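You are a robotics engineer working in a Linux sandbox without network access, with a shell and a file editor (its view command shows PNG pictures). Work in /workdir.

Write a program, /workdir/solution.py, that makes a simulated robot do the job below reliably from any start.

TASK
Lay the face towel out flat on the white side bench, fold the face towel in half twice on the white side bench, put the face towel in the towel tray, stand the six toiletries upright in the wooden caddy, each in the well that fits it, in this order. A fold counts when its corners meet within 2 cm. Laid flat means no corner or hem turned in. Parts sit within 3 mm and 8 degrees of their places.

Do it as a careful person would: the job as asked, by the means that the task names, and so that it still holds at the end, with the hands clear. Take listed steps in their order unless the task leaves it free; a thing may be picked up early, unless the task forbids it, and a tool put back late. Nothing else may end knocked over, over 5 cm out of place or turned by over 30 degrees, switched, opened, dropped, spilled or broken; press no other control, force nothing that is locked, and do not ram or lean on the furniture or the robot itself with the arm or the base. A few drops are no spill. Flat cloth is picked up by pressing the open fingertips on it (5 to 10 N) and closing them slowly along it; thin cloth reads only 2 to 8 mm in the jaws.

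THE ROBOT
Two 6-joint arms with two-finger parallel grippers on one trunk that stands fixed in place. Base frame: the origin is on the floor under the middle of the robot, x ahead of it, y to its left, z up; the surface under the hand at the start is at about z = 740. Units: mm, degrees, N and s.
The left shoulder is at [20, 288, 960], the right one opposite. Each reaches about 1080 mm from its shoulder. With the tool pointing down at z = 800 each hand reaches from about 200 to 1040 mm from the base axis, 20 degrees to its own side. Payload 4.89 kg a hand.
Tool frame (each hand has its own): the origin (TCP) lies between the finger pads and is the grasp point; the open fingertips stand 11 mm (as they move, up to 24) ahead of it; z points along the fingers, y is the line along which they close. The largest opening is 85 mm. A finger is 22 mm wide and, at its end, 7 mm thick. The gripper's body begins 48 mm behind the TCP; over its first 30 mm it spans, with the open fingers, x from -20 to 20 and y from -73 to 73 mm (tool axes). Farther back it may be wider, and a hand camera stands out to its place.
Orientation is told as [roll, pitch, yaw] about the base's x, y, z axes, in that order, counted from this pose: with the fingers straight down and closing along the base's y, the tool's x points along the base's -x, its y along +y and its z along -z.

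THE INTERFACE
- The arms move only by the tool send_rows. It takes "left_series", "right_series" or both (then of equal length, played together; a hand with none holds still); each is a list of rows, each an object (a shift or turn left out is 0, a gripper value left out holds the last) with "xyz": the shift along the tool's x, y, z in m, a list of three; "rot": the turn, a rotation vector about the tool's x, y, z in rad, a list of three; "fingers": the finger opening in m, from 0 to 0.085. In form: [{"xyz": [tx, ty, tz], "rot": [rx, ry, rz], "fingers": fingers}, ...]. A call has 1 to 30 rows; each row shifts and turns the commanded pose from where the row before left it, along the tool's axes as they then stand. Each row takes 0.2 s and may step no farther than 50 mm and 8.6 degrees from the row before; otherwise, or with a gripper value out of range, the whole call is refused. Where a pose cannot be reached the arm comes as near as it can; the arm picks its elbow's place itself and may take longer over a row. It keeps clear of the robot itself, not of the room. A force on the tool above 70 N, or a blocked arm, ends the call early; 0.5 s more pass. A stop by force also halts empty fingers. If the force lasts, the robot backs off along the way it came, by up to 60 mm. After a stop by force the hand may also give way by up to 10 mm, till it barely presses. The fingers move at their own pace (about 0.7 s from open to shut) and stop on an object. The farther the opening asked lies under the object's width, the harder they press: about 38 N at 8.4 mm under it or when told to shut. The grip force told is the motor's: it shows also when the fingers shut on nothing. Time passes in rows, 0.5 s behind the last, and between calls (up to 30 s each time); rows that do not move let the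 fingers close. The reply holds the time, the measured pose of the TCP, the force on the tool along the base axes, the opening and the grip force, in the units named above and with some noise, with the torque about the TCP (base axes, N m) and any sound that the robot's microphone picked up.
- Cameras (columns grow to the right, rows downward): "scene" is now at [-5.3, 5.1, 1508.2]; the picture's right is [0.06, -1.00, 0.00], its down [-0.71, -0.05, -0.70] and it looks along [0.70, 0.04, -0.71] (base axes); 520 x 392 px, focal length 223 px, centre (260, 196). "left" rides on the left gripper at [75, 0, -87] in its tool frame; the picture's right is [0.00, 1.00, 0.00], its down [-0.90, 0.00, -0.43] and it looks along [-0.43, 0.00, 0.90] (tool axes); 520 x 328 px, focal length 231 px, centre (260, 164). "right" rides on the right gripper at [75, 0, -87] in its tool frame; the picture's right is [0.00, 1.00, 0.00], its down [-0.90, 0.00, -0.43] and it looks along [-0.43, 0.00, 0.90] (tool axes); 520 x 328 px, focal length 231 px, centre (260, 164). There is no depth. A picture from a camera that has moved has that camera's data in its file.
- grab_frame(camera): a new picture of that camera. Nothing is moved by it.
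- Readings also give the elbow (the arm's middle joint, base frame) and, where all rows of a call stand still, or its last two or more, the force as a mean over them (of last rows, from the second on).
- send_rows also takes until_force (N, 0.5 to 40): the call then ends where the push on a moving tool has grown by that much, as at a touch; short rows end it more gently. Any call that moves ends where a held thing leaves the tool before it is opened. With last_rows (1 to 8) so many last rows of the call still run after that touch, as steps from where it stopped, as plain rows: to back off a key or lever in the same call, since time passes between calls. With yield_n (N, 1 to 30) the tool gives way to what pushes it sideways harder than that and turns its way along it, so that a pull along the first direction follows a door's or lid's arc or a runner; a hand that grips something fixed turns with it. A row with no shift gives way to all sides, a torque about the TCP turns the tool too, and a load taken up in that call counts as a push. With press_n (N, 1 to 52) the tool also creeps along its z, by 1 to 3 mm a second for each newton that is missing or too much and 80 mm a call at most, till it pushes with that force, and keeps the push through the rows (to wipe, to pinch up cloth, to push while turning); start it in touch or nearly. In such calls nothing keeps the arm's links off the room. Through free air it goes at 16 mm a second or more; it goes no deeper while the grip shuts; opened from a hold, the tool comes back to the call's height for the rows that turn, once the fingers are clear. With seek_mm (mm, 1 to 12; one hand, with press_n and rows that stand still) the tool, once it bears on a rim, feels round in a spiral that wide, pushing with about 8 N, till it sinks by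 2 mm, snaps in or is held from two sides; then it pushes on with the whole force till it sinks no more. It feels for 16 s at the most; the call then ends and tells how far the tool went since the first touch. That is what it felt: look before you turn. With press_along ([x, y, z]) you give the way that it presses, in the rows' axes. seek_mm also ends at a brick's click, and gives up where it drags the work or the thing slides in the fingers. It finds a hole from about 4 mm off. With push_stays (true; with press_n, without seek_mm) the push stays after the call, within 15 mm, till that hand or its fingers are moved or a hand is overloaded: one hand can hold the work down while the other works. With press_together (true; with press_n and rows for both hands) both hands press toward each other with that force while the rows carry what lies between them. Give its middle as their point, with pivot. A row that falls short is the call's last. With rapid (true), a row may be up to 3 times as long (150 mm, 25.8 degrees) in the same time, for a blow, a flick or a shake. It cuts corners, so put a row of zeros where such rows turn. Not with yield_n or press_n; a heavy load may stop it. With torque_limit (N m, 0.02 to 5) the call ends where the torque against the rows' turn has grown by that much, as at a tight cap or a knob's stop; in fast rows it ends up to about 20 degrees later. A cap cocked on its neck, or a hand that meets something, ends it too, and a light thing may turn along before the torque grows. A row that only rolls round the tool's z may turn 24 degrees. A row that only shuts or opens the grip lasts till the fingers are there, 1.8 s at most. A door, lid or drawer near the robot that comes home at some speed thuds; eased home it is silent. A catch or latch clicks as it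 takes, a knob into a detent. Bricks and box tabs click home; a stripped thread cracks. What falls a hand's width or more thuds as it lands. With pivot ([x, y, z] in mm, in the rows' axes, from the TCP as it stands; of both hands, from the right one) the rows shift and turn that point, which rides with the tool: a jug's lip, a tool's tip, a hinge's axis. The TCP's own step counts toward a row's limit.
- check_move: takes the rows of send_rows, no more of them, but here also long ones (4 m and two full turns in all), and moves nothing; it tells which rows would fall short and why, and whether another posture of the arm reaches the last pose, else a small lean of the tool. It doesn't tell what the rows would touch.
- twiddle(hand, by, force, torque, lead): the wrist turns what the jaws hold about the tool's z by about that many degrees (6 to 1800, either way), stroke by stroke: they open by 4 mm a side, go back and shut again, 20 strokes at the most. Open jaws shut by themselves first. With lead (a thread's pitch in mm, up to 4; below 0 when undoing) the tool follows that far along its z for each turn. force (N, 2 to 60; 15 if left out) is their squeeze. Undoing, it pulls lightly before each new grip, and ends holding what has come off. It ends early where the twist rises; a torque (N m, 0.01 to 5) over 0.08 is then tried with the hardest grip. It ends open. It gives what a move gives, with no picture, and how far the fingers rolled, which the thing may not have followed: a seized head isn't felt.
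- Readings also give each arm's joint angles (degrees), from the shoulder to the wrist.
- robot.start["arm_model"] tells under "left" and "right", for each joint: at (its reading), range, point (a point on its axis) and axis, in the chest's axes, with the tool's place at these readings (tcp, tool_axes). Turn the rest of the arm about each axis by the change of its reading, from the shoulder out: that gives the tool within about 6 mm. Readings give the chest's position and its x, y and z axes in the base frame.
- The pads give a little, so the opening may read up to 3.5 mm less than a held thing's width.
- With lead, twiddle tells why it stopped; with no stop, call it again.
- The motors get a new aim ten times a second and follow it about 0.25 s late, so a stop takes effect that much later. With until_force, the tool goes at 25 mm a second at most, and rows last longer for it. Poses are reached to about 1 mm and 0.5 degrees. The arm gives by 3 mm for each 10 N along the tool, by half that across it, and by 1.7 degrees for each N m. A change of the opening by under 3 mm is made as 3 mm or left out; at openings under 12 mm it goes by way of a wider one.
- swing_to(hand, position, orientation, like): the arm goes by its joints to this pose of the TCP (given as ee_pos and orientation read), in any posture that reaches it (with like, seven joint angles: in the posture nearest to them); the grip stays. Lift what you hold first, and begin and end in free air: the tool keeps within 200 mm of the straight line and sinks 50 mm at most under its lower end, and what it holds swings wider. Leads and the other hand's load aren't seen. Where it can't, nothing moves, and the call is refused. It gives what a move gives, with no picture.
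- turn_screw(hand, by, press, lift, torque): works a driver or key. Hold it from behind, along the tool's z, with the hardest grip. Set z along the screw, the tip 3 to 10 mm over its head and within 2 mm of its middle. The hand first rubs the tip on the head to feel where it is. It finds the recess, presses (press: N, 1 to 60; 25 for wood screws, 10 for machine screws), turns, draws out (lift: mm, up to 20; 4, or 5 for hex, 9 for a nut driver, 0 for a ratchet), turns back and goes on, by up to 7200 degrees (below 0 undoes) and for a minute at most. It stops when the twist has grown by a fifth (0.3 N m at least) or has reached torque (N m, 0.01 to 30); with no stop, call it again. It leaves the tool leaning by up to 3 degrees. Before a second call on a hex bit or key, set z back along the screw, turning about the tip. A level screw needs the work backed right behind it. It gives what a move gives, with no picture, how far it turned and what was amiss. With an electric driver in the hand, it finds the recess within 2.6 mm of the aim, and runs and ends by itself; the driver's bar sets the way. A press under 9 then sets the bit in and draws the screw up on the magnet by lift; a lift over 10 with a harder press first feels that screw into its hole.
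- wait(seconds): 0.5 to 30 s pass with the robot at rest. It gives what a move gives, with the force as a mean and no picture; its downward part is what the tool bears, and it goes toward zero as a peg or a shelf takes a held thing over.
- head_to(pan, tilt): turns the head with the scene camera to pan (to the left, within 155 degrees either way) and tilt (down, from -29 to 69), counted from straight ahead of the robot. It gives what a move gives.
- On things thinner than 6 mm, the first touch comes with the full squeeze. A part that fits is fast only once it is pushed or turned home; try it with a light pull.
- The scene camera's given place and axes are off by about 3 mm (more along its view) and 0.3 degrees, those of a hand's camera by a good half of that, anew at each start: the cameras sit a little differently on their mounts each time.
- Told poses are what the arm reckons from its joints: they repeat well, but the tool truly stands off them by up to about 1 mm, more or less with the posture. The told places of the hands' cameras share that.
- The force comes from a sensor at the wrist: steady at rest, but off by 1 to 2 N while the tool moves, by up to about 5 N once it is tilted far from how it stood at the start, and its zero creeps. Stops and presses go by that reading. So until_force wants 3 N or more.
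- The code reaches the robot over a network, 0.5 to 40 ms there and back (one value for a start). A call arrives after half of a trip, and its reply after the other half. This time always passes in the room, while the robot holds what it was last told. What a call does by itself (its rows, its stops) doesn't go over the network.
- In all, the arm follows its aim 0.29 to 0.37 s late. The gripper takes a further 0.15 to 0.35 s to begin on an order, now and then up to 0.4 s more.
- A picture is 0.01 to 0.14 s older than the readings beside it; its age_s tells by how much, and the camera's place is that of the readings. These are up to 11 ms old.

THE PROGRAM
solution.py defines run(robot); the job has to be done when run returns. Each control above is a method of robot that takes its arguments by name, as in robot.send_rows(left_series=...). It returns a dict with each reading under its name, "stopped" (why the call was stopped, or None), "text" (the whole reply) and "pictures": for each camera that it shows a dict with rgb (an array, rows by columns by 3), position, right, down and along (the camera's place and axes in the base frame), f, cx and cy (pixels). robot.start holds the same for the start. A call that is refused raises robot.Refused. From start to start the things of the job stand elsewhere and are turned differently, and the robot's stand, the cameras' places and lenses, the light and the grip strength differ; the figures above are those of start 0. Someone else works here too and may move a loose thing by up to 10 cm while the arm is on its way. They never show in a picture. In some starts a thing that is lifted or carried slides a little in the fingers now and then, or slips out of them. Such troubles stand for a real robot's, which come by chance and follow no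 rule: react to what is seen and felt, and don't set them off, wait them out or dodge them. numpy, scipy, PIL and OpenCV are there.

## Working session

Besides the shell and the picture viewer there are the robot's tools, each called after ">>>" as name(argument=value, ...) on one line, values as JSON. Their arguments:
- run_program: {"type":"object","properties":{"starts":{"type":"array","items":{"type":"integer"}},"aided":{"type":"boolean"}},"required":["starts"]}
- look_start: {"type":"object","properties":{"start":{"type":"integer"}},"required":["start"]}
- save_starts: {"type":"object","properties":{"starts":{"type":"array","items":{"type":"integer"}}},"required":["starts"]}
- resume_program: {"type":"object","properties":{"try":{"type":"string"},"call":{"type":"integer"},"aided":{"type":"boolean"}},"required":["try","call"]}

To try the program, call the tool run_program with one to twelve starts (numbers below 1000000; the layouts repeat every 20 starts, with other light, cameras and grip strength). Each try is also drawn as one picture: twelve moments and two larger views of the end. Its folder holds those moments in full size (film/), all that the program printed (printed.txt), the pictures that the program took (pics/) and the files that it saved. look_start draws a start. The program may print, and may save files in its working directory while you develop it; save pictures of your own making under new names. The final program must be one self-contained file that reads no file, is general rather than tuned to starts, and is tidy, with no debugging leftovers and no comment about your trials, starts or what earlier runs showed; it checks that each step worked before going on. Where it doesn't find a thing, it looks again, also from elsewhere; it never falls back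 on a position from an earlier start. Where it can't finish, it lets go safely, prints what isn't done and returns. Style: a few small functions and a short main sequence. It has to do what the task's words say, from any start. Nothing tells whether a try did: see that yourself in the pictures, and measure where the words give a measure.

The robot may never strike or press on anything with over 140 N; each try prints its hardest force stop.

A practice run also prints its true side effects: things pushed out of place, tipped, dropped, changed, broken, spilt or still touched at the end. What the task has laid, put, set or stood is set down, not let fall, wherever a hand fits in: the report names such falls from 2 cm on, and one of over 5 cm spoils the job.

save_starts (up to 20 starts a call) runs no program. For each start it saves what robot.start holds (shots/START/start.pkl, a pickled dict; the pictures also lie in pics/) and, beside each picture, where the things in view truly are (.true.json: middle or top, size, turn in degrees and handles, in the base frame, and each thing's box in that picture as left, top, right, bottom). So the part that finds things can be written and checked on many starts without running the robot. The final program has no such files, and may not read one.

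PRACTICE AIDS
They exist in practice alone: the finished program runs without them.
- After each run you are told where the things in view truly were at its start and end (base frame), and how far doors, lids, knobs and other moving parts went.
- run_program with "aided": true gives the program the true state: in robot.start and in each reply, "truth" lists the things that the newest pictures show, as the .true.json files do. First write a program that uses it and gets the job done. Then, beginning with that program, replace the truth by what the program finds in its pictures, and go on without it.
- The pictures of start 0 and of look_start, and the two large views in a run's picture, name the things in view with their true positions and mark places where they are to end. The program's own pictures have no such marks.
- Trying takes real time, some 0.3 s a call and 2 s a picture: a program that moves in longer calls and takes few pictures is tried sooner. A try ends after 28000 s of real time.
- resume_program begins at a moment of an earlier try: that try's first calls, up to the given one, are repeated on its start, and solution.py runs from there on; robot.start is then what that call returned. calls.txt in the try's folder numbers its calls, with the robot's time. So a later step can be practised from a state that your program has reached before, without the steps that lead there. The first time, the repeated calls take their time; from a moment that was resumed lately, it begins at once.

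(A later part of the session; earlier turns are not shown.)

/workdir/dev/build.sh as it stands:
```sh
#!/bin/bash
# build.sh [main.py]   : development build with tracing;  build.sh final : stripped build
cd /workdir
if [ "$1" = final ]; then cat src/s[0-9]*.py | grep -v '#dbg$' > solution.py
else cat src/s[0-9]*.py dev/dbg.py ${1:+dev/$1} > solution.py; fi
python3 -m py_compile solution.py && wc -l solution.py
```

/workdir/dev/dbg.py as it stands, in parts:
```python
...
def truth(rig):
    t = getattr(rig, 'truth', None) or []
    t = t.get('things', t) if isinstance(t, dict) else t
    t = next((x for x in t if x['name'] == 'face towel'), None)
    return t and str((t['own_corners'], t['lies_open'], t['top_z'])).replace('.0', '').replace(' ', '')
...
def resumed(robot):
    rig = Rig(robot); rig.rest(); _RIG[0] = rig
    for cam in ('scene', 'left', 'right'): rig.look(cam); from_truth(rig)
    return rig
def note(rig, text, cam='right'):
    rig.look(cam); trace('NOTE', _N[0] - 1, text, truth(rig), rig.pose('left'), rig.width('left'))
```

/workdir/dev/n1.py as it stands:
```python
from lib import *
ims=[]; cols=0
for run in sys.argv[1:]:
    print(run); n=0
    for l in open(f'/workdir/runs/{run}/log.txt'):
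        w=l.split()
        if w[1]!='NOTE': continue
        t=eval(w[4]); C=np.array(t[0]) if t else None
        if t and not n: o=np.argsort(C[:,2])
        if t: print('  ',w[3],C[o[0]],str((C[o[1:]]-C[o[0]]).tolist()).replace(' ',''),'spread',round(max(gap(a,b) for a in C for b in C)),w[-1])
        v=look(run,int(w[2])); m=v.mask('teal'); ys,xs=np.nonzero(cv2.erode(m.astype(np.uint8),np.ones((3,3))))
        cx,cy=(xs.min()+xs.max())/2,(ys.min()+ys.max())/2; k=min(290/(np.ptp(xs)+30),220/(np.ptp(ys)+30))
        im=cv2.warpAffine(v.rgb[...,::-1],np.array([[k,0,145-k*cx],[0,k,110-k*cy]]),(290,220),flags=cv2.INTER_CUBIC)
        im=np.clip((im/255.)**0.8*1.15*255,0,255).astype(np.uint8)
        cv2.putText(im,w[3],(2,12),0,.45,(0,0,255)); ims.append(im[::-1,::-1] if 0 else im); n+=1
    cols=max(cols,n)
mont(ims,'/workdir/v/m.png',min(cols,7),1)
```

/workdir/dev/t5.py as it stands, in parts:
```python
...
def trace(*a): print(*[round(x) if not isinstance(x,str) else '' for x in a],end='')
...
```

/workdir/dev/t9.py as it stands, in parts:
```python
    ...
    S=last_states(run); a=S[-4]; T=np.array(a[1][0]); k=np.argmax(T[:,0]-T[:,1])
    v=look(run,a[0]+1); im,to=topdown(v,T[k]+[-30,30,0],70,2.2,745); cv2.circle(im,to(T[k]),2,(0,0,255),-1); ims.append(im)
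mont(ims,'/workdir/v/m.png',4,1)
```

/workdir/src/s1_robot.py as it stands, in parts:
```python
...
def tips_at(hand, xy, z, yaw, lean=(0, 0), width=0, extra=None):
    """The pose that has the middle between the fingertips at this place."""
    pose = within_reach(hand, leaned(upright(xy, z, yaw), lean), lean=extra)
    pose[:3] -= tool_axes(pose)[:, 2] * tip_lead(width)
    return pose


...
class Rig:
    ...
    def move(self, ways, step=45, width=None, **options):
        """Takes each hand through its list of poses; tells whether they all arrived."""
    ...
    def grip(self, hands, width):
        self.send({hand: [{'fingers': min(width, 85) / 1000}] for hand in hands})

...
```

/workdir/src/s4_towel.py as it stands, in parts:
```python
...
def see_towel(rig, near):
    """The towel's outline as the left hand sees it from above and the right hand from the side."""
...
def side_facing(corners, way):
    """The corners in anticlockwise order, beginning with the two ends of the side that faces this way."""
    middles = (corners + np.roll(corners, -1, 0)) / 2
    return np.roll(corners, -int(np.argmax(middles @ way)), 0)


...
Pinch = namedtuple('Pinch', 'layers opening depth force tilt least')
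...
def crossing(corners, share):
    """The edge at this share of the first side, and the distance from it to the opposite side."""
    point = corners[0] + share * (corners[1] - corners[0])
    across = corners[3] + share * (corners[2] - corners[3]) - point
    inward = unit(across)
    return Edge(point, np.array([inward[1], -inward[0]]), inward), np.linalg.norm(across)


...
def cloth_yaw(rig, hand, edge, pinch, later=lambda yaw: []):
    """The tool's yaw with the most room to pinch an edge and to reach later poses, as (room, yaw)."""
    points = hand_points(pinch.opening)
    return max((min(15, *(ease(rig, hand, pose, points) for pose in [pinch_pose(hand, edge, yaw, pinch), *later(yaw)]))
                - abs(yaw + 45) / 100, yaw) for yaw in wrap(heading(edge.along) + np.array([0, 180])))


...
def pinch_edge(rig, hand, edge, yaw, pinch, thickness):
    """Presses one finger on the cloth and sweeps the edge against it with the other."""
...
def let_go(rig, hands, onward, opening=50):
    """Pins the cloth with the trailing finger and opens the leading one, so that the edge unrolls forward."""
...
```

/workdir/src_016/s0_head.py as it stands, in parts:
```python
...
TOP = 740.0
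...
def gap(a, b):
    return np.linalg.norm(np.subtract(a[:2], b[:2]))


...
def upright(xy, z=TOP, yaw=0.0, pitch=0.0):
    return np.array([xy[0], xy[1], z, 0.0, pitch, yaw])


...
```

>>> resume_program(try="019_start2", call=154, aided=true)

```text
start 2: the program ran to its end; ended at 284 s after 29 calls; force stops 0; side effects: none; picture: runs/021_start2/film.png
truly, at the start (base frame, mm): face towel middle [673.0, 178.0, 763.0], its own corners [[779.0, 213.0, 745.0], [672.0, 140.0, 742.0], [728.0, 100.0, 743.0], [589.0, 313.0, 743.0]], 25% lying open; white side bench top [748.0, 140.0, 740.0], turned 90.0 degrees; towel tray top [778.0, 455.0, 744.0], turned -93.0 degrees; wooden caddy middle [822.0, -114.0, 751.0], turned -1.0 degrees; toner bottle middle [638.0, -86.0, 782.0], turned 65.0 degrees; face oil bottle middle [556.0, -306.0, 777.0], turned 68.0 degrees; mask brush middle [609.0, -277.0, 779.0], turned -56.0 degrees; mask jar middle [659.0, -193.0, 758.0], turned -21.0 degrees; wrapped face soap middle [884.0, -232.0, 759.0], turned -162.0 degrees; balm stick middle [538.0, -173.0, 767.0], turned 66.0 degrees; pink pyjama shorts middle [621.0, -466.0, 781.0], its own corners (two of the hem, then the upper outer ends) [[577.0, -451.0, 745.0], [585.0, -562.0, 746.0], [698.0, -566.0, 745.0], [720.0, -437.0, 747.0]], the middle of its top edge [649.0, -532.0, 745.0], 17% lying open; towel tray middle [778.0, 455.0, 751.0], turned -93.0 degrees; washing basket middle [625.0, -486.0, 780.0], turned -90.0 degrees
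truly, at the end (base frame, mm): face towel middle [828.0, 248.0, 757.0], its own corners [[757.0, 323.0, 753.0], [769.0, 334.0, 759.0], [763.0, 325.0, 766.0], [742.0, 321.0, 749.0]], 27% lying open; white side bench top [748.0, 140.0, 740.0], turned 90.0 degrees; towel tray top [831.0, 250.0, 744.0], turned -93.0 degrees; wooden caddy middle [822.0, -114.0, 751.0], turned -1.0 degrees; toner bottle middle [638.0, -86.0, 782.0], turned 65.0 degrees; face oil bottle middle [556.0, -306.0, 777.0], turned 68.0 degrees; mask brush middle [609.0, -277.0, 779.0], turned -56.0 degrees; mask jar middle [659.0, -193.0, 758.0], turned -21.0 degrees; wrapped face soap middle [884.0, -232.0, 759.0], turned -162.0 degrees; balm stick middle [538.0, -173.0, 767.0], turned 66.0 degrees; towel tray middle [831.0, 250.0, 751.0], turned -93.0 degrees; light switch rocker middle [986.0, 450.0, 1143.0], turned to 7.0 degrees (shut -7.0, open 7.0); pink pyjama shorts middle [621.0, -466.0, 781.0], its own corners (two of the hem, then the upper outer ends) [[577.0, -451.0, 745.0], [585.0, -562.0, 746.0], [698.0, -566.0, 745.0], [720.0, -437.0, 747.0]], the middle of its top edge [649.0, -532.0, 745.0], 17% lying open
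truly, parts that move: light switch rocker turns from -7 (shut) to 7 (open) degrees: 7 at the start, 7 to 7 on the way, 7 at the end
```

>>> resume_program(try="019_start2", call=154, aided=true)

```text
start 2: the program ran to its end; ended at 286 s after 29 calls; force stops 0; side effects: none; picture: runs/022_start2/film.png
truly, at the start (base frame, mm): face towel middle [673.0, 178.0, 763.0], its own corners [[779.0, 213.0, 745.0], [672.0, 140.0, 742.0], [728.0, 100.0, 743.0], [589.0, 313.0, 743.0]], 25% lying open; white side bench top [748.0, 140.0, 740.0], turned 90.0 degrees; towel tray top [778.0, 455.0, 744.0], turned -93.0 degrees; wooden caddy middle [822.0, -114.0, 751.0], turned -1.0 degrees; toner bottle middle [638.0, -86.0, 782.0], turned 65.0 degrees; face oil bottle middle [556.0, -306.0, 777.0], turned 68.0 degrees; mask brush middle [609.0, -277.0, 779.0], turned -56.0 degrees; mask jar middle [659.0, -193.0, 758.0], turned -21.0 degrees; wrapped face soap middle [884.0, -232.0, 759.0], turned -162.0 degrees; balm stick middle [538.0, -173.0, 767.0], turned 66.0 degrees; pink pyjama shorts middle [621.0, -466.0, 781.0], its own corners (two of the hem, then the upper outer ends) [[577.0, -451.0, 745.0], [585.0, -562.0, 746.0], [698.0, -566.0, 745.0], [720.0, -437.0, 747.0]], the middle of its top edge [649.0, -532.0, 745.0], 17% lying open; towel tray middle [778.0, 455.0, 751.0], turned -93.0 degrees; washing basket middle [625.0, -486.0, 780.0], turned -90.0 degrees
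truly, at the end (base frame, mm): face towel middle [833.0, 244.0, 758.0], its own corners [[763.0, 312.0, 752.0], [764.0, 322.0, 761.0], [765.0, 313.0, 767.0], [745.0, 305.0, 749.0]], 25% lying open; white side bench top [748.0, 140.0, 740.0], turned 90.0 degrees; towel tray top [831.0, 250.0, 744.0], turned -93.0 degrees; wooden caddy middle [822.0, -114.0, 751.0], turned -1.0 degrees; toner bottle middle [638.0, -86.0, 782.0], turned 65.0 degrees; face oil bottle middle [556.0, -306.0, 777.0], turned 68.0 degrees; mask brush middle [609.0, -277.0, 779.0], turned -56.0 degrees; mask jar middle [659.0, -193.0, 758.0], turned -21.0 degrees; wrapped face soap middle [884.0, -232.0, 759.0], turned -162.0 degrees; balm stick middle [538.0, -173.0, 767.0], turned 66.0 degrees; towel tray middle [831.0, 250.0, 751.0], turned -93.0 degrees; light switch rocker middle [986.0, 450.0, 1143.0], turned to 7.0 degrees (shut -7.0, open 7.0); pink pyjama shorts middle [621.0, -466.0, 781.0], its own corners (two of the hem, then the upper outer ends) [[577.0, -451.0, 745.0], [585.0, -562.0, 746.0], [698.0, -566.0, 745.0], [720.0, -437.0, 747.0]], the middle of its top edge [649.0, -532.0, 745.0], 17% lying open
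truly, parts that move: light switch rocker turns from -7 (shut) to 7 (open) degrees: 7 at the start, 7 to 7 on the way, 7 at the end
```

>>> resume_program(try="019_start2", call=154, aided=true)

```text
start 2: the program ran to its end; ended at 283 s after 29 calls; force stops 0; side effects: none; picture: runs/023_start2/film.png
truly, at the start (base frame, mm): face towel middle [673.0, 178.0, 763.0], its own corners [[779.0, 213.0, 745.0], [672.0, 140.0, 742.0], [728.0, 100.0, 743.0], [589.0, 313.0, 743.0]], 25% lying open; white side bench top [748.0, 140.0, 740.0], turned 90.0 degrees; towel tray top [778.0, 455.0, 744.0], turned -93.0 degrees; wooden caddy middle [822.0, -114.0, 751.0], turned -1.0 degrees; toner bottle middle [638.0, -86.0, 782.0], turned 65.0 degrees; face oil bottle middle [556.0, -306.0, 777.0], turned 68.0 degrees; mask brush middle [609.0, -277.0, 779.0], turned -56.0 degrees; mask jar middle [659.0, -193.0, 758.0], turned -21.0 degrees; wrapped face soap middle [884.0, -232.0, 759.0], turned -162.0 degrees; balm stick middle [538.0, -173.0, 767.0], turned 66.0 degrees; pink pyjama shorts middle [621.0, -466.0, 781.0], its own corners (two of the hem, then the upper outer ends) [[577.0, -451.0, 745.0], [585.0, -562.0, 746.0], [698.0, -566.0, 745.0], [720.0, -437.0, 747.0]], the middle of its top edge [649.0, -532.0, 745.0], 17% lying open; towel tray middle [778.0, 455.0, 751.0], turned -93.0 degrees; washing basket middle [625.0, -486.0, 780.0], turned -90.0 degrees
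truly, at the end (base frame, mm): face towel middle [823.0, 252.0, 757.0], its own corners [[762.0, 334.0, 753.0], [766.0, 342.0, 760.0], [759.0, 329.0, 766.0], [750.0, 330.0, 749.0]], 27% lying open; white side bench top [748.0, 140.0, 740.0], turned 90.0 degrees; towel tray top [831.0, 250.0, 744.0], turned -93.0 degrees; wooden caddy middle [822.0, -114.0, 751.0], turned -1.0 degrees; toner bottle middle [638.0, -86.0, 782.0], turned 65.0 degrees; face oil bottle middle [556.0, -306.0, 777.0], turned 68.0 degrees; mask brush middle [609.0, -277.0, 779.0], turned -56.0 degrees; mask jar middle [659.0, -193.0, 758.0], turned -21.0 degrees; wrapped face soap middle [884.0, -232.0, 759.0], turned -162.0 degrees; balm stick middle [538.0, -173.0, 767.0], turned 66.0 degrees; towel tray middle [831.0, 250.0, 751.0], turned -93.0 degrees; light switch rocker middle [986.0, 450.0, 1143.0], turned to 7.0 degrees (shut -7.0, open 7.0)
truly, parts that move: light switch rocker turns from -7 (shut) to 7 (open) degrees: 7 at the start, 7 to 7 on the way, 7 at the end
```

```bash
cd /workdir/dev; python3 - <<'E'
s=open('n1.py').read()
s=s.replace("""print('  ',w[3],w[4].split(']],')[0][2:], 'spread',None if C is None else round(max(gap(a,b) for a in C for b in C)),' '.join(w[5:]))""",
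"""
        if t and not n: o=np.argsort(C[:,2])
        if t: print('  ',w[3],C[o[0]],str((C[o[1:]]-C[o[0]]).tolist()).replace(' ',''),'spread',round(max(gap(a,b) for a in C for b in C)),w[-1])""".lstrip())
s=s.replace("ims.append(im)","ims.append(im[::-1,::-1] if 0 else im)")
open('n1.py','w').write(s)
E
python3 n1.py 021_start2 022_start2 023_start2
```

```text
021_start2
   start0 [523 338 743] [[-4,-3,5],[8,6,12],[5,-5,18]] spread 15 85.2
   pinched [526 338 743] [[-4,-3,5],[7,6,12],[4,-5,18]] spread 14 9.6
   w1 [594 338 743] [[-4,-2,5],[6,6,12],[1,-5,19]] spread 13 8.4
   w2 [681 324 743] [[9,2,6],[16,12,21],[11,3,25]] spread 20 8.4
   w3 [745 323 749] [[15,1,4],[27,10,9],[22,3,15]] spread 29 8.4
   w4 [743 323 749] [[14,2,4],[27,11,11],[22,4,17]] spread 29 8.4
   free [742 321 749] [[15,2,4],[27,13,10],[21,4,17]] spread 30 59.5
022_start2
   start1 [523 338 743] [[-4,-3,5],[8,6,12],[5,-5,18]] spread 15 85.2
   pinched [523 338 743] [[-4,-3,5],[7,6,12],[4,-5,18]] spread 14 9.6
   w1 [621 314 743] [[8,-10,11],[12,0,25],[4,-5,38]] spread 13 8.7
   w2 [762 301 747] [[18,-5,8],[18,3,20],[10,0,34]] spread 19 8.7
   w3 [757 305 749] [[21,-1,3],[26,7,8],[23,-1,14]] spread 27 8.7
   w4 [751 306 749] [[20,3,4],[23,11,12],[24,2,17]] spread 25 8.4
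   free [745 305 749] [[18,7,3],[19,17,12],[20,8,18]] spread 25 60.8
023_start2
   start2 [523 338 743] [[-4,-3,5],[8,6,12],[5,-5,18]] spread 15 85.2
   pinched [526 339 743] [[-4,-3,5],[8,6,12],[5,-5,18]] spread 15 13.3
   w1 [596 345 743] [[-4,-3,5],[4,5,12],[-2,-6,19]] spread 13 12.1
   w2 [662 343 743] [[4,-1,6],[12,7,12],[4,-3,16]] spread 14 11.5
   w3 [699 341 760] [[13,2,10],[20,10,23],[13,0,29]] spread 22 12.1
   w4 [746 334 749] [[12,3,4],[16,11,10],[6,-1,17]] spread 19 12.1
   free [750 330 749] [[12,4,4],[16,12,11],[9,-1,17]] spread 20 60.5
```

```bash
cd /workdir; cat > dev/m_x.py <<'E'
def CYCLE(*a): return False
def pick():
    import os
    for k in range(99):
        try: os.mkdir('/tmp/variant_%d' % k); return k
        except FileExistsError: pass
def run(robot):
    rig = resumed(robot); K = pick(); trace('variant', K)
    t = eval(truth(rig)); near = np.array(t[0])[0, :2] + [80, -80]
    sight = see_towel(rig, near); corners = sight.corners; note(rig, 'start%d' % K, 'left')
    P = Pinch(6.5, 66, 50, 12, 40, 7) if K == 0 else Pinch(4, 62, 50, 9, 27, 7)
    edge, length = crossing(side_facing(corners, [1, 0]), 0.5)
    onward = -edge.inward
    rig.move({'right': [upright((edge.point[0] - 10, edge.point[1] - 300), 900, 90, -25)]})
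    yaw = cloth_yaw(rig, 'left', edge, P)[1]
    pinch_edge(rig, 'left', edge, yaw, P, 28); note(rig, 'pinched', 'left')
    start = edge.point - (P.depth - 5) * onward
    tray = rig.things['tray'][:2]
    end = tray + (length / 2 - P.depth + 8) * onward
    def at(xy, z, lean=0): return tips_at('left', xy, TOP + z, yaw, lean * onward)
    if K == 0:
        way = [(start + 10 * onward, 25), (start + 50 * onward, 50), (end - 70 * onward, 45), (end - 15 * onward, 35), (end, 20)]
        rig.move({'left': [at(*w) for w in way[:2]]}, step=15); note(rig, 'up', 'left')
        rig.move({'left': [at(*w) for w in way[2:]]}, step=15); note(rig, 'in')
        let_go(rig, ['left'], onward, 60); note(rig, 'free')
    else:
        rim = tray - 111 * onward
        rig.move({'left': [at(start + 10 * onward, 25), at(start + 45 * onward, 50, 20), at(rim - 10 * onward, 45, 45)]}, step=15); note(rig, 'onrim')
        rig.grip(['left'], 50); note(rig, 'open', 'left')
        rig.move({'left': [at(rim + 45 * onward, 50, 45)]}, step=10); note(rig, 'out')
        rig.move({'left': [at(rim + 45 * onward, 30, 50), at(rim + 2 * onward, 33, 50)]}, step=10); note(rig, 'under', 'left')
        rig.grip(['left'], 0); note(rig, 'faces', 'left')
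        end = tray + (length / 2 - 30) * onward
        rig.move({'left': [at(rim + 30 * onward, 40, 50), at(end - 40 * onward, 32, 50), at(end, 24, 50)]}, step=15); note(rig, 'in')
        rig.grip(['left'], 30)
        rig.move({'left': [at(end + 20 * onward, 28, 50), at(end + 45 * onward, 50, 50), at(end + 45 * onward, 120, 20)]}, step=8); note(rig, 'free')
E
rm -rf /tmp/variant_*; dev/build.sh m_x.py
```

```text
1316 solution.py
```

>>> resume_program(try="019_start2", call=154, aided=true)

```text
start 2: the program ran to its end; ended at 280 s after 23 calls; force stops 0; side effects: none; picture: runs/024_start2/film.png
truly, at the start (base frame, mm): face towel middle [673.0, 178.0, 763.0], its own corners [[779.0, 213.0, 745.0], [672.0, 140.0, 742.0], [728.0, 100.0, 743.0], [589.0, 313.0, 743.0]], 25% lying open; white side bench top [748.0, 140.0, 740.0], turned 90.0 degrees; towel tray top [778.0, 455.0, 744.0], turned -93.0 degrees; wooden caddy middle [822.0, -114.0, 751.0], turned -1.0 degrees; toner bottle middle [638.0, -86.0, 782.0], turned 65.0 degrees; face oil bottle middle [556.0, -306.0, 777.0], turned 68.0 degrees; mask brush middle [609.0, -277.0, 779.0], turned -56.0 degrees; mask jar middle [659.0, -193.0, 758.0], turned -21.0 degrees; wrapped face soap middle [884.0, -232.0, 759.0], turned -162.0 degrees; balm stick middle [538.0, -173.0, 767.0], turned 66.0 degrees; pink pyjama shorts middle [621.0, -466.0, 781.0], its own corners (two of the hem, then the upper outer ends) [[577.0, -451.0, 745.0], [585.0, -562.0, 746.0], [698.0, -566.0, 745.0], [720.0, -437.0, 747.0]], the middle of its top edge [649.0, -532.0, 745.0], 17% lying open; towel tray middle [778.0, 455.0, 751.0], turned -93.0 degrees; washing basket middle [625.0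, -486.0, 780.0], turned -90.0 degrees
truly, at the end (base frame, mm): face towel middle [834.0, 250.0, 756.0], its own corners [[766.0, 330.0, 753.0], [769.0, 336.0, 760.0], [754.0, 318.0, 764.0], [764.0, 329.0, 747.0]], 27% lying open; white side bench top [748.0, 140.0, 740.0], turned 90.0 degrees; towel tray top [831.0, 250.0, 744.0], turned -93.0 degrees; wooden caddy middle [822.0, -114.0, 751.0], turned -1.0 degrees; toner bottle middle [638.0, -86.0, 782.0], turned 65.0 degrees; face oil bottle middle [556.0, -306.0, 777.0], turned 68.0 degrees; mask brush middle [609.0, -277.0, 779.0], turned -56.0 degrees; mask jar middle [659.0, -193.0, 758.0], turned -21.0 degrees; wrapped face soap middle [884.0, -232.0, 759.0], turned -162.0 degrees; balm stick middle [538.0, -173.0, 767.0], turned 66.0 degrees; towel tray middle [831.0, 250.0, 751.0], turned -93.0 degrees; light switch rocker middle [986.0, 450.0, 1143.0], turned to 7.0 degrees (shut -7.0, open 7.0); pink pyjama shorts middle [621.0, -466.0, 781.0], its own corners (two of the hem, then the upper outer ends) [[577.0, -451.0, 745.0], [585.0, -562.0, 746.0], [698.0, -566.0, 745.0], [720.0, -437.0, 747.0]], the middle of its top edge [649.0, -532.0, 745.0], 17% lying open
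truly, parts that move: light switch rocker turns from -7 (shut) to 7 (open) degrees: 7 at the start, 7 to 7 on the way, 7 at the end
```

>>> resume_program(try="019_start2", call=154, aided=true)

```text
start 2: the program ran to its end; ended at 284 s after 31 calls; force stops 0; side effects: none; picture: runs/025_start2/film.png
truly, at the start (base frame, mm): face towel middle [673.0, 178.0, 763.0], its own corners [[779.0, 213.0, 745.0], [672.0, 140.0, 742.0], [728.0, 100.0, 743.0], [589.0, 313.0, 743.0]], 25% lying open; white side bench top [748.0, 140.0, 740.0], turned 90.0 degrees; towel tray top [778.0, 455.0, 744.0], turned -93.0 degrees; wooden caddy middle [822.0, -114.0, 751.0], turned -1.0 degrees; toner bottle middle [638.0, -86.0, 782.0], turned 65.0 degrees; face oil bottle middle [556.0, -306.0, 777.0], turned 68.0 degrees; mask brush middle [609.0, -277.0, 779.0], turned -56.0 degrees; mask jar middle [659.0, -193.0, 758.0], turned -21.0 degrees; wrapped face soap middle [884.0, -232.0, 759.0], turned -162.0 degrees; balm stick middle [538.0, -173.0, 767.0], turned 66.0 degrees; pink pyjama shorts middle [621.0, -466.0, 781.0], its own corners (two of the hem, then the upper outer ends) [[577.0, -451.0, 745.0], [585.0, -562.0, 746.0], [698.0, -566.0, 745.0], [720.0, -437.0, 747.0]], the middle of its top edge [649.0, -532.0, 745.0], 17% lying open; towel tray middle [778.0, 455.0, 751.0], turned -93.0 degrees; washing basket middle [625.0, -486.0, 780.0], turned -90.0 degrees
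truly, at the end (base frame, mm): face towel middle [669.0, 257.0, 759.0], its own corners [[594.0, 330.0, 749.0], [606.0, 339.0, 756.0], [606.0, 329.0, 762.0], [597.0, 333.0, 744.0]], 25% lying open; white side bench top [748.0, 140.0, 740.0], turned 90.0 degrees; towel tray top [831.0, 250.0, 744.0], turned -93.0 degrees; wooden caddy middle [822.0, -114.0, 751.0], turned -1.0 degrees; toner bottle middle [638.0, -86.0, 782.0], turned 65.0 degrees; face oil bottle middle [556.0, -306.0, 777.0], turned 68.0 degrees; mask brush middle [609.0, -277.0, 779.0], turned -56.0 degrees; mask jar middle [659.0, -193.0, 758.0], turned -21.0 degrees; wrapped face soap middle [884.0, -232.0, 759.0], turned -162.0 degrees; balm stick middle [538.0, -173.0, 767.0], turned 66.0 degrees; towel tray middle [831.0, 250.0, 751.0], turned -93.0 degrees; pink pyjama shorts middle [621.0, -466.0, 781.0], its own corners (two of the hem, then the upper outer ends) [[577.0, -451.0, 745.0], [585.0, -562.0, 746.0], [698.0, -566.0, 745.0], [720.0, -437.0, 747.0]], the middle of its top edge [649.0, -532.0, 745.0], 17% lying open
```

```bash
cd /workdir/dev; sed -i 's/min(cols,7)/min(cols,5)/' n1.py; python3 n1.py 024_start2 025_start2
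```

```text
024_start2
   start0 [523 338 743] [[-4,-3,5],[8,6,12],[5,-5,18]] spread 15 85.2
   pinched [529 337 743] [[-4,-3,5],[7,6,12],[4,-5,18]] spread 14 13.6
   up [590 335 743] [[-4,-3,5],[4,6,12],[-7,-9,18]] spread 19 12.1
   in [765 327 747] [[3,2,6],[5,8,13],[-10,-10,18]] spread 23 12.1
   free [764 329 747] [[2,1,6],[5,7,13],[-10,-11,17]] spread 23 60.5
025_start2
   start1 [523 338 743] [[-4,-3,5],[8,6,12],[5,-5,18]] spread 15 85.2
   pinched [525 338 743] [[-4,-3,5],[7,6,12],[4,-6,18]] spread 14 9.9
   onrim [597 333 744] [[-3,-3,5],[9,6,12],[9,-4,18]] spread 15 8.4
   open [597 333 744] [[-3,-3,5],[9,6,12],[9,-4,18]] spread 15 49.9
   out [597 333 744] [[-3,-3,5],[9,6,12],[9,-4,18]] spread 15 49.9
   under [597 333 744] [[-3,-3,5],[9,6,12],[9,-4,18]] spread 15 49.9
   faces [597 333 744] [[-3,-3,5],[9,6,12],[9,-4,18]] spread 15 0.00
   in [597 333 744] [[-3,-3,5],[9,6,12],[9,-4,18]] spread 15 0.00
   free [597 333 744] [[-3,-3,5],[9,6,12],[9,-4,18]] spread 15 30.1
```

View /workdir/v/m.png

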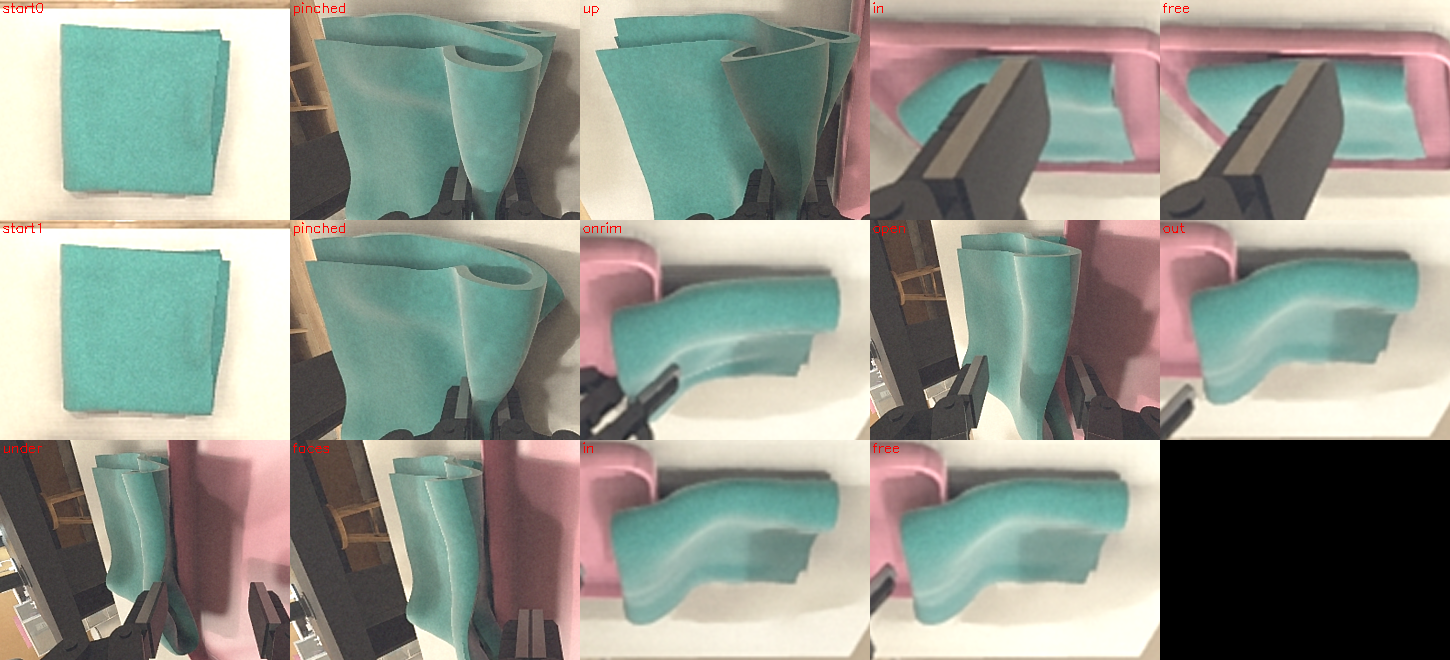

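```bash
cd /workdir; grep -h pinched runs/02[345]_start2/log.txt | grep -v NOTE; cat > dev/m_x.py <<'E'
def CYCLE(*a): return False
def pick():
    import os
    for k in range(99):
        try: os.mkdir('/tmp/variant_%d' % k); return k
        except FileExistsError: pass
def run(robot):
    rig = resumed(robot); K = pick(); trace('variant', K)
    t = eval(truth(rig)); near = np.array(t[0])[0, :2] + [80, -80]
    sight = see_towel(rig, near); corners = sight.corners; note(rig, 'start%d' % K, 'left')
    P = [Pinch(6.5, 66, 50, 12, 40, 7), Pinch(8, 80, 60, 14, 42, 7)][K]
    edge, length = crossing(side_facing(corners, [1, 0]), 0.5)
    onward = -edge.inward
    rig.move({'right': [upright((edge.point[0] - 10, edge.point[1] - 300), 900, 90, -25)]})
    yaw = cloth_yaw(rig, 'left', edge, P)[1]
    pinch_edge(rig, 'left', edge, yaw, P, 28); note(rig, 'pinched', 'left')
    start = edge.point - (P.depth - 5) * onward
    tray = rig.things['tray'][:2]
    end = tray + (length / 2 - P.depth + 8) * onward
    def at(xy, z, lean=0): return tips_at('left', xy, TOP + z, yaw, lean * onward)
    way = [(start + 10 * onward, 22, 40), (start + 50 * onward, 42, 40), (end - 70 * onward, 42, 40), (end - 15 * onward, 32, 40), (end, 24, 40)]
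    rig.move({'left': [at(*w) for w in way[:2]]}, step=15); note(rig, 'up', 'left')
    rig.move({'left': [at(*w) for w in way[2:]]}, step=15); note(rig, 'in', 'left')
    rig.grip(['left'], 34)
    rig.move({'left': [at(end + 35 * onward, 28, 40), at(end + 60 * onward, 50, 40), at(end + 60 * onward, 120, 20)]}, step=8); note(rig, 'free', 'left')
E
rm -rf /tmp/variant_*; dev/build.sh m_x.py
```

```text
269/61 pinched left 13.3 [646,284,769,-25.6,0.00,-94.3] [2.2,0.80,7.9] None
269/41 pinched left 13.6 [651,258,768,-29.4,0.30,-92.9] [2.2,1.5,12.0] None
269/41 pinched left 9.9 [646,258,771,-25.5,-0.20,-93.0] [0.90,0.80,9.8] None
1305 solution.py
```

>>> resume_program(try="019_start2", call=154, aided=true)

```text
start 2: the program ran to its end; ended at 280 s after 23 calls; force stops 0; side effects: face towel is still touched; picture: runs/026_start2/film.png
truly, at the start (base frame, mm): face towel middle [673.0, 178.0, 763.0], its own corners [[779.0, 213.0, 745.0], [672.0, 140.0, 742.0], [728.0, 100.0, 743.0], [589.0, 313.0, 743.0]], 25% lying open; white side bench top [748.0, 140.0, 740.0], turned 90.0 degrees; towel tray top [778.0, 455.0, 744.0], turned -93.0 degrees; wooden caddy middle [822.0, -114.0, 751.0], turned -1.0 degrees; toner bottle middle [638.0, -86.0, 782.0], turned 65.0 degrees; face oil bottle middle [556.0, -306.0, 777.0], turned 68.0 degrees; mask brush middle [609.0, -277.0, 779.0], turned -56.0 degrees; mask jar middle [659.0, -193.0, 758.0], turned -21.0 degrees; wrapped face soap middle [884.0, -232.0, 759.0], turned -162.0 degrees; balm stick middle [538.0, -173.0, 767.0], turned 66.0 degrees; pink pyjama shorts middle [621.0, -466.0, 781.0], its own corners (two of the hem, then the upper outer ends) [[577.0, -451.0,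 745.0], [585.0, -562.0, 746.0], [698.0, -566.0, 745.0], [720.0, -437.0, 747.0]], the middle of its top edge [649.0, -532.0, 745.0], 17% lying open; towel tray middle [778.0, 455.0, 751.0], turned -93.0 degrees; washing basket middle [625.0, -486.0, 780.0], turned -90.0 degrees
truly, at the end (base frame, mm): face towel middle [768.0, 254.0, 762.0], its own corners [[709.0, 334.0, 769.0], [717.0, 343.0, 784.0], [708.0, 330.0, 793.0], [697.0, 333.0, 750.0]], 25% lying open; white side bench top [748.0, 140.0, 740.0], turned 90.0 degrees; towel tray top [831.0, 250.0, 744.0], turned -93.0 degrees; wooden caddy middle [822.0, -114.0, 751.0], turned -1.0 degrees; toner bottle middle [638.0, -86.0, 782.0], turned 65.0 degrees; face oil bottle middle [556.0, -306.0, 777.0], turned 68.0 degrees; mask brush middle [609.0, -277.0, 779.0], turned -56.0 degrees; mask jar middle [659.0, -193.0, 758.0], turned -21.0 degrees; wrapped face soap middle [884.0, -232.0, 759.0], turned -162.0 degrees; balm stick middle [538.0, -173.0, 767.0], turned 66.0 degrees; towel tray middle [831.0, 250.0, 751.0], turned -93.0 degrees; light switch rocker middle [986.0, 450.0, 1143.0], turned to 7.0 degrees (shut -7.0, open 7.0); pink pyjama shorts middle [621.0, -466.0, 781.0], its own corners (two of the hem, then the upper outer ends) [[577.0, -451.0, 745.0], [585.0, -562.0, 746.0], [698.0, -566.0, 745.0], [720.0, -437.0, 747.0]], the middle of its top edge [649.0, -532.0, 745.0], 17% lying open
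truly, parts that move: light switch rocker turns from -7 (shut) to 7 (open) degrees: 7 at the start, 7 to 7 on the way, 7 at the end
```

>>> resume_program(try="019_start2", call=154, aided=true)

```text
start 2: the program ran to its end; ended at 278 s after 23 calls; force stops 0; side effects: face towel is still touched; picture: runs/027_start2/film.png
truly, at the start (base frame, mm): face towel middle [673.0, 178.0, 763.0], its own corners [[779.0, 213.0, 745.0], [672.0, 140.0, 742.0], [728.0, 100.0, 743.0], [589.0, 313.0, 743.0]], 25% lying open; white side bench top [748.0, 140.0, 740.0], turned 90.0 degrees; towel tray top [778.0, 455.0, 744.0], turned -93.0 degrees; wooden caddy middle [822.0, -114.0, 751.0], turned -1.0 degrees; toner bottle middle [638.0, -86.0, 782.0], turned 65.0 degrees; face oil bottle middle [556.0, -306.0, 777.0], turned 68.0 degrees; mask brush middle [609.0, -277.0, 779.0], turned -56.0 degrees; mask jar middle [659.0, -193.0, 758.0], turned -21.0 degrees; wrapped face soap middle [884.0, -232.0, 759.0], turned -162.0 degrees; balm stick middle [538.0, -173.0, 767.0], turned 66.0 degrees; pink pyjama shorts middle [621.0, -466.0, 781.0], its own corners (two of the hem, then the upper outer ends) [[577.0, -451.0, 745.0], [585.0, -562.0, 746.0], [698.0, -566.0, 745.0], [720.0, -437.0, 747.0]], the middle of its top edge [649.0, -532.0, 745.0], 17% lying open; towel tray middle [778.0, 455.0, 751.0], turned -93.0 degrees; washing basket middle [625.0, -486.0, 780.0], turned -90.0 degrees
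truly, at the end (base frame, mm): face towel middle [769.0, 252.0, 766.0], its own corners [[708.0, 329.0, 772.0], [718.0, 338.0, 783.0], [714.0, 327.0, 793.0], [697.0, 328.0, 748.0]], 24% lying open; white side bench top [748.0, 140.0, 740.0], turned 90.0 degrees; towel tray top [831.0, 250.0, 744.0], turned -93.0 degrees; wooden caddy middle [822.0, -114.0, 751.0], turned -1.0 degrees; toner bottle middle [638.0, -86.0, 782.0], turned 65.0 degrees; face oil bottle middle [556.0, -306.0, 777.0], turned 68.0 degrees; mask brush middle [609.0, -277.0, 779.0], turned -56.0 degrees; mask jar middle [659.0, -193.0, 758.0], turned -21.0 degrees; wrapped face soap middle [884.0, -232.0, 759.0], turned -162.0 degrees; balm stick middle [538.0, -173.0, 767.0], turned 66.0 degrees; towel tray middle [831.0, 250.0, 751.0], turned -93.0 degrees; light switch rocker middle [986.0, 450.0, 1143.0], turned to 7.0 degrees (shut -7.0, open 7.0); pink pyjama shorts middle [621.0, -466.0, 781.0], its own corners (two of the hem, then the upper outer ends) [[577.0, -451.0, 745.0], [585.0, -562.0, 746.0], [698.0, -566.0, 745.0], [720.0, -437.0, 747.0]], the middle of its top edge [649.0, -532.0, 745.0], 17% lying open
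truly, parts that move: light switch rocker turns from -7 (shut) to 7 (open) degrees: 7 at the start, 7 to 7 on the way, 7 at the end
```

```bash
cd /workdir/dev; python3 n1.py 026_start2 027_start2; grep -h pinched ../runs/02[67]_start2/log.txt | grep -v NOTE
```

```text
026_start2
   start0 [523 338 743] [[-4,-3,5],[8,6,12],[5,-5,18]] spread 15 85.2
   pinched [530 339 743] [[-4,-3,5],[7,5,12],[4,-6,18]] spread 14 13.6
   up [585 344 743] [[-4,-3,6],[7,5,12],[2,-7,18]] spread 14 12.1
   in [697 333 751] [[12,1,19],[20,9,33],[10,-3,43]] spread 22 12.1
   free [697 333 750] [[12,1,19],[20,10,34],[11,-3,43]] spread 22 34.1
027_start2
   start1 [523 338 743] [[-4,-3,5],[8,6,12],[5,-5,18]] spread 15 85.2
   pinched [529 338 743] [[-4,-3,5],[7,6,12],[4,-6,19]] spread 14 13.9
   up [580 340 744] [[-2,-3,5],[9,5,11],[5,-6,18]] spread 14 12.1
   in [697 328 751] [[13,1,23],[26,10,34],[23,-1,45]] spread 28 12.1
   free [697 328 748] [[11,1,24],[21,10,35],[17,-1,45]] spread 23 34.1
269/34 pinched left 13.6 [652,259,768,-29.7,0.00,-93.4] [1.9,1.1,12.3] None
269/38 pinched left 13.9 [642,258,767,-31.2,-0.10,-93.3] [1.4,0.80,12.7] None
```

View /workdir/v/m.png

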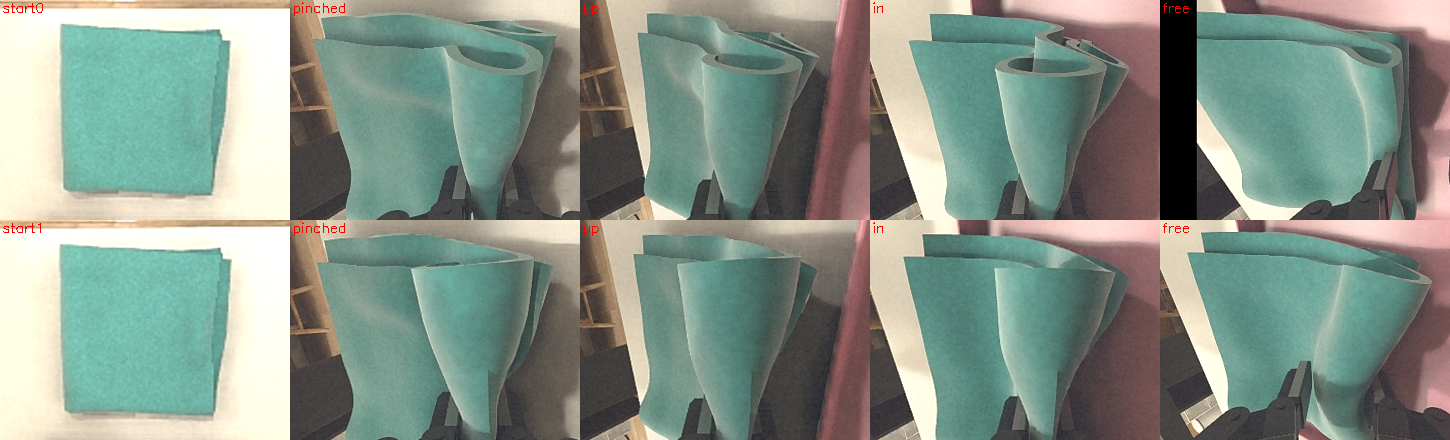

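```bash
cd /workdir; python3 - <<'E'
s=open('dev/m_x.py').read()
s=s.replace("[Pinch(6.5, 66, 50, 12, 40, 7), Pinch(8, 80, 60, 14, 42, 7)][K]","[Pinch(5, 66, 50, 25, 30, 7), Pinch(6, 50, 33, 14, 40, 7)][K]")
a=s.index("    way = ["); 
s=s[:a]+'''    way = [(start + 10 * onward, 22, 25), (start + 50 * onward, 42, 20), (end - 70 * onward, 42, 12), (end - 15 * onward, 32, 8), (end, 20, 8)]
    rig.move({'left': [at(*w) for w in way[:2]]}, step=15); note(rig, 'up', 'left')
    rig.move({'left': [at(*w) for w in way[2:]]}, step=15); note(rig, 'in', 'left')
    let_go(rig, ['left'], onward, 60); note(rig, 'free', 'left')
'''
open('dev/m_x.py','w').write(s)
E
rm -rf /tmp/variant_*; dev/build.sh m_x.py
```

```text
1304 solution.py
```

>>> resume_program(try="019_start2", call=154, aided=true)

```text
start 2: the program ran to its end; ended at 279 s after 23 calls; force stops 0; side effects: none; picture: runs/028_start2/film.png
truly, at the start (base frame, mm): face towel middle [673.0, 178.0, 763.0], its own corners [[779.0, 213.0, 745.0], [672.0, 140.0, 742.0], [728.0, 100.0, 743.0], [589.0, 313.0, 743.0]], 25% lying open; white side bench top [748.0, 140.0, 740.0], turned 90.0 degrees; towel tray top [778.0, 455.0, 744.0], turned -93.0 degrees; wooden caddy middle [822.0, -114.0, 751.0], turned -1.0 degrees; toner bottle middle [638.0, -86.0, 782.0], turned 65.0 degrees; face oil bottle middle [556.0, -306.0, 777.0], turned 68.0 degrees; mask brush middle [609.0, -277.0, 779.0], turned -56.0 degrees; mask jar middle [659.0, -193.0, 758.0], turned -21.0 degrees; wrapped face soap middle [884.0, -232.0, 759.0], turned -162.0 degrees; balm stick middle [538.0, -173.0, 767.0], turned 66.0 degrees; pink pyjama shorts middle [621.0, -466.0, 781.0], its own corners (two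 of the hem, then the upper outer ends) [[577.0, -451.0, 745.0], [585.0, -562.0, 746.0], [698.0, -566.0, 745.0], [720.0, -437.0, 747.0]], the middle of its top edge [649.0, -532.0, 745.0], 17% lying open; towel tray middle [778.0, 455.0, 751.0], turned -93.0 degrees; washing basket middle [625.0, -486.0, 780.0], turned -90.0 degrees
truly, at the end (base frame, mm): face towel middle [836.0, 251.0, 761.0], its own corners [[777.0, 330.0, 774.0], [782.0, 338.0, 777.0], [771.0, 322.0, 791.0], [770.0, 329.0, 773.0]], 25% lying open; white side bench top [748.0, 140.0, 740.0], turned 90.0 degrees; towel tray top [883.0, 247.0, 744.0], turned -93.0 degrees; wooden caddy middle [822.0, -114.0, 751.0], turned -1.0 degrees; toner bottle middle [638.0, -86.0, 782.0], turned 65.0 degrees; face oil bottle middle [556.0, -306.0, 777.0], turned 68.0 degrees; mask brush middle [609.0, -277.0, 779.0], turned -56.0 degrees; mask jar middle [659.0, -193.0, 758.0], turned -21.0 degrees; wrapped face soap middle [884.0, -232.0, 759.0], turned -162.0 degrees; balm stick middle [538.0, -173.0, 767.0], turned 66.0 degrees; towel tray middle [883.0, 247.0, 751.0], turned -93.0 degrees; light switch rocker middle [986.0, 450.0, 1143.0], turned to 7.0 degrees (shut -7.0, open 7.0); pink pyjama shorts middle [621.0, -466.0, 781.0], its own corners (two of the hem, then the upper outer ends) [[577.0, -451.0, 745.0], [585.0, -562.0, 746.0], [698.0, -566.0, 745.0], [720.0, -437.0, 747.0]], the middle of its top edge [649.0, -532.0, 745.0], 17% lying open
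truly, parts that move: light switch rocker turns from -7 (shut) to 7 (open) degrees: 7 at the start, 7 to 7 on the way, 7 at the end
```

>>> resume_program(try="019_start2", call=154, aided=true)

```text
start 2: the program ran to its end; ended at 279 s after 23 calls; force stops 0; side effects: none; picture: runs/029_start2/film.png
truly, at the start (base frame, mm): face towel middle [673.0, 178.0, 763.0], its own corners [[779.0, 213.0, 745.0], [672.0, 140.0, 742.0], [728.0, 100.0, 743.0], [589.0, 313.0, 743.0]], 25% lying open; white side bench top [748.0, 140.0, 740.0], turned 90.0 degrees; towel tray top [778.0, 455.0, 744.0], turned -93.0 degrees; wooden caddy middle [822.0, -114.0, 751.0], turned -1.0 degrees; toner bottle middle [638.0, -86.0, 782.0], turned 65.0 degrees; face oil bottle middle [556.0, -306.0, 777.0], turned 68.0 degrees; mask brush middle [609.0, -277.0, 779.0], turned -56.0 degrees; mask jar middle [659.0, -193.0, 758.0], turned -21.0 degrees; wrapped face soap middle [884.0, -232.0, 759.0], turned -162.0 degrees; balm stick middle [538.0, -173.0, 767.0], turned 66.0 degrees; pink pyjama shorts middle [621.0, -466.0, 781.0], its own corners (two of the hem, then the upper outer ends) [[577.0, -451.0, 745.0], [585.0, -562.0, 746.0], [698.0, -566.0, 745.0], [720.0, -437.0, 747.0]], the middle of its top edge [649.0, -532.0, 745.0], 17% lying open; towel tray middle [778.0, 455.0, 751.0], turned -93.0 degrees; washing basket middle [625.0, -486.0, 780.0], turned -90.0 degrees
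truly, at the end (base frame, mm): face towel middle [833.0, 247.0, 761.0], its own corners [[768.0, 319.0, 776.0], [778.0, 328.0, 782.0], [772.0, 316.0, 794.0], [743.0, 312.0, 753.0]], 27% lying open; white side bench top [748.0, 140.0, 740.0], turned 90.0 degrees; towel tray top [886.0, 248.0, 744.0], turned -91.0 degrees; wooden caddy middle [822.0, -114.0, 751.0], turned -1.0 degrees; toner bottle middle [638.0, -86.0, 782.0], turned 65.0 degrees; face oil bottle middle [556.0, -306.0, 777.0], turned 68.0 degrees; mask brush middle [609.0, -277.0, 779.0], turned -56.0 degrees; mask jar middle [659.0, -193.0, 758.0], turned -21.0 degrees; wrapped face soap middle [884.0, -232.0, 759.0], turned -162.0 degrees; balm stick middle [538.0, -173.0, 767.0], turned 66.0 degrees; towel tray middle [886.0, 248.0, 751.0], turned -91.0 degrees; light switch rocker middle [986.0, 450.0, 1143.0], turned to 7.0 degrees (shut -7.0, open 7.0); pink pyjama shorts middle [621.0, -466.0, 781.0], its own corners (two of the hem, then the upper outer ends) [[577.0, -451.0, 745.0], [585.0, -562.0, 746.0], [698.0, -566.0, 745.0], [720.0, -437.0, 747.0]], the middle of its top edge [649.0, -532.0, 745.0], 17% lying open
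truly, parts that move: light switch rocker turns from -7 (shut) to 7 (open) degrees: 7 at the start, 7 to 7 on the way, 7 at the end
```

```bash
cd /workdir/dev; python3 n1.py 028_start2 029_start2; grep -h pinched ../runs/02[89]_start2/log.txt | grep -v NOTE
```

```text
028_start2
   start0 [523 338 743] [[-4,-3,5],[8,6,12],[5,-5,18]] spread 15 85.2
   pinched [531 339 743] [[-4,-3,5],[7,5,12],[4,-6,18]] spread 14 14.3
   up [582 339 744] [[-4,-3,4],[6,5,11],[-1,-8,18]] spread 15 12.4
   in [769 328 773] [[7,2,1],[12,9,4],[1,-6,17]] spread 19 12.1
   free [770 329 773] [[7,1,1],[12,9,4],[1,-7,18]] spread 19 60.5
029_start2
   start1 [523 338 743] [[-4,-3,5],[8,6,12],[5,-5,18]] spread 15 85.2
   pinched [526 338 743] [[-3,-3,5],[8,5,12],[5,-6,18]] spread 14 8.4
   up [580 333 744] [[-4,-3,5],[7,5,11],[4,-6,17]] spread 14 7.8
   in [743 311 749] [[24,7,25],[34,17,33],[27,5,45]] spread 38 7.8
   free [743 312 753] [[25,7,23],[35,16,29],[29,4,41]] spread 38 60.1
269/53 pinched left 14.3 [650,258,767,-26.9,0.00,-93.1] [7.5,0.20,22.1] None
269/48 pinched left 8.4 [666,257,769,-29.7,-0.20,-93.3] [-2.0,1.5,17.9] None
```

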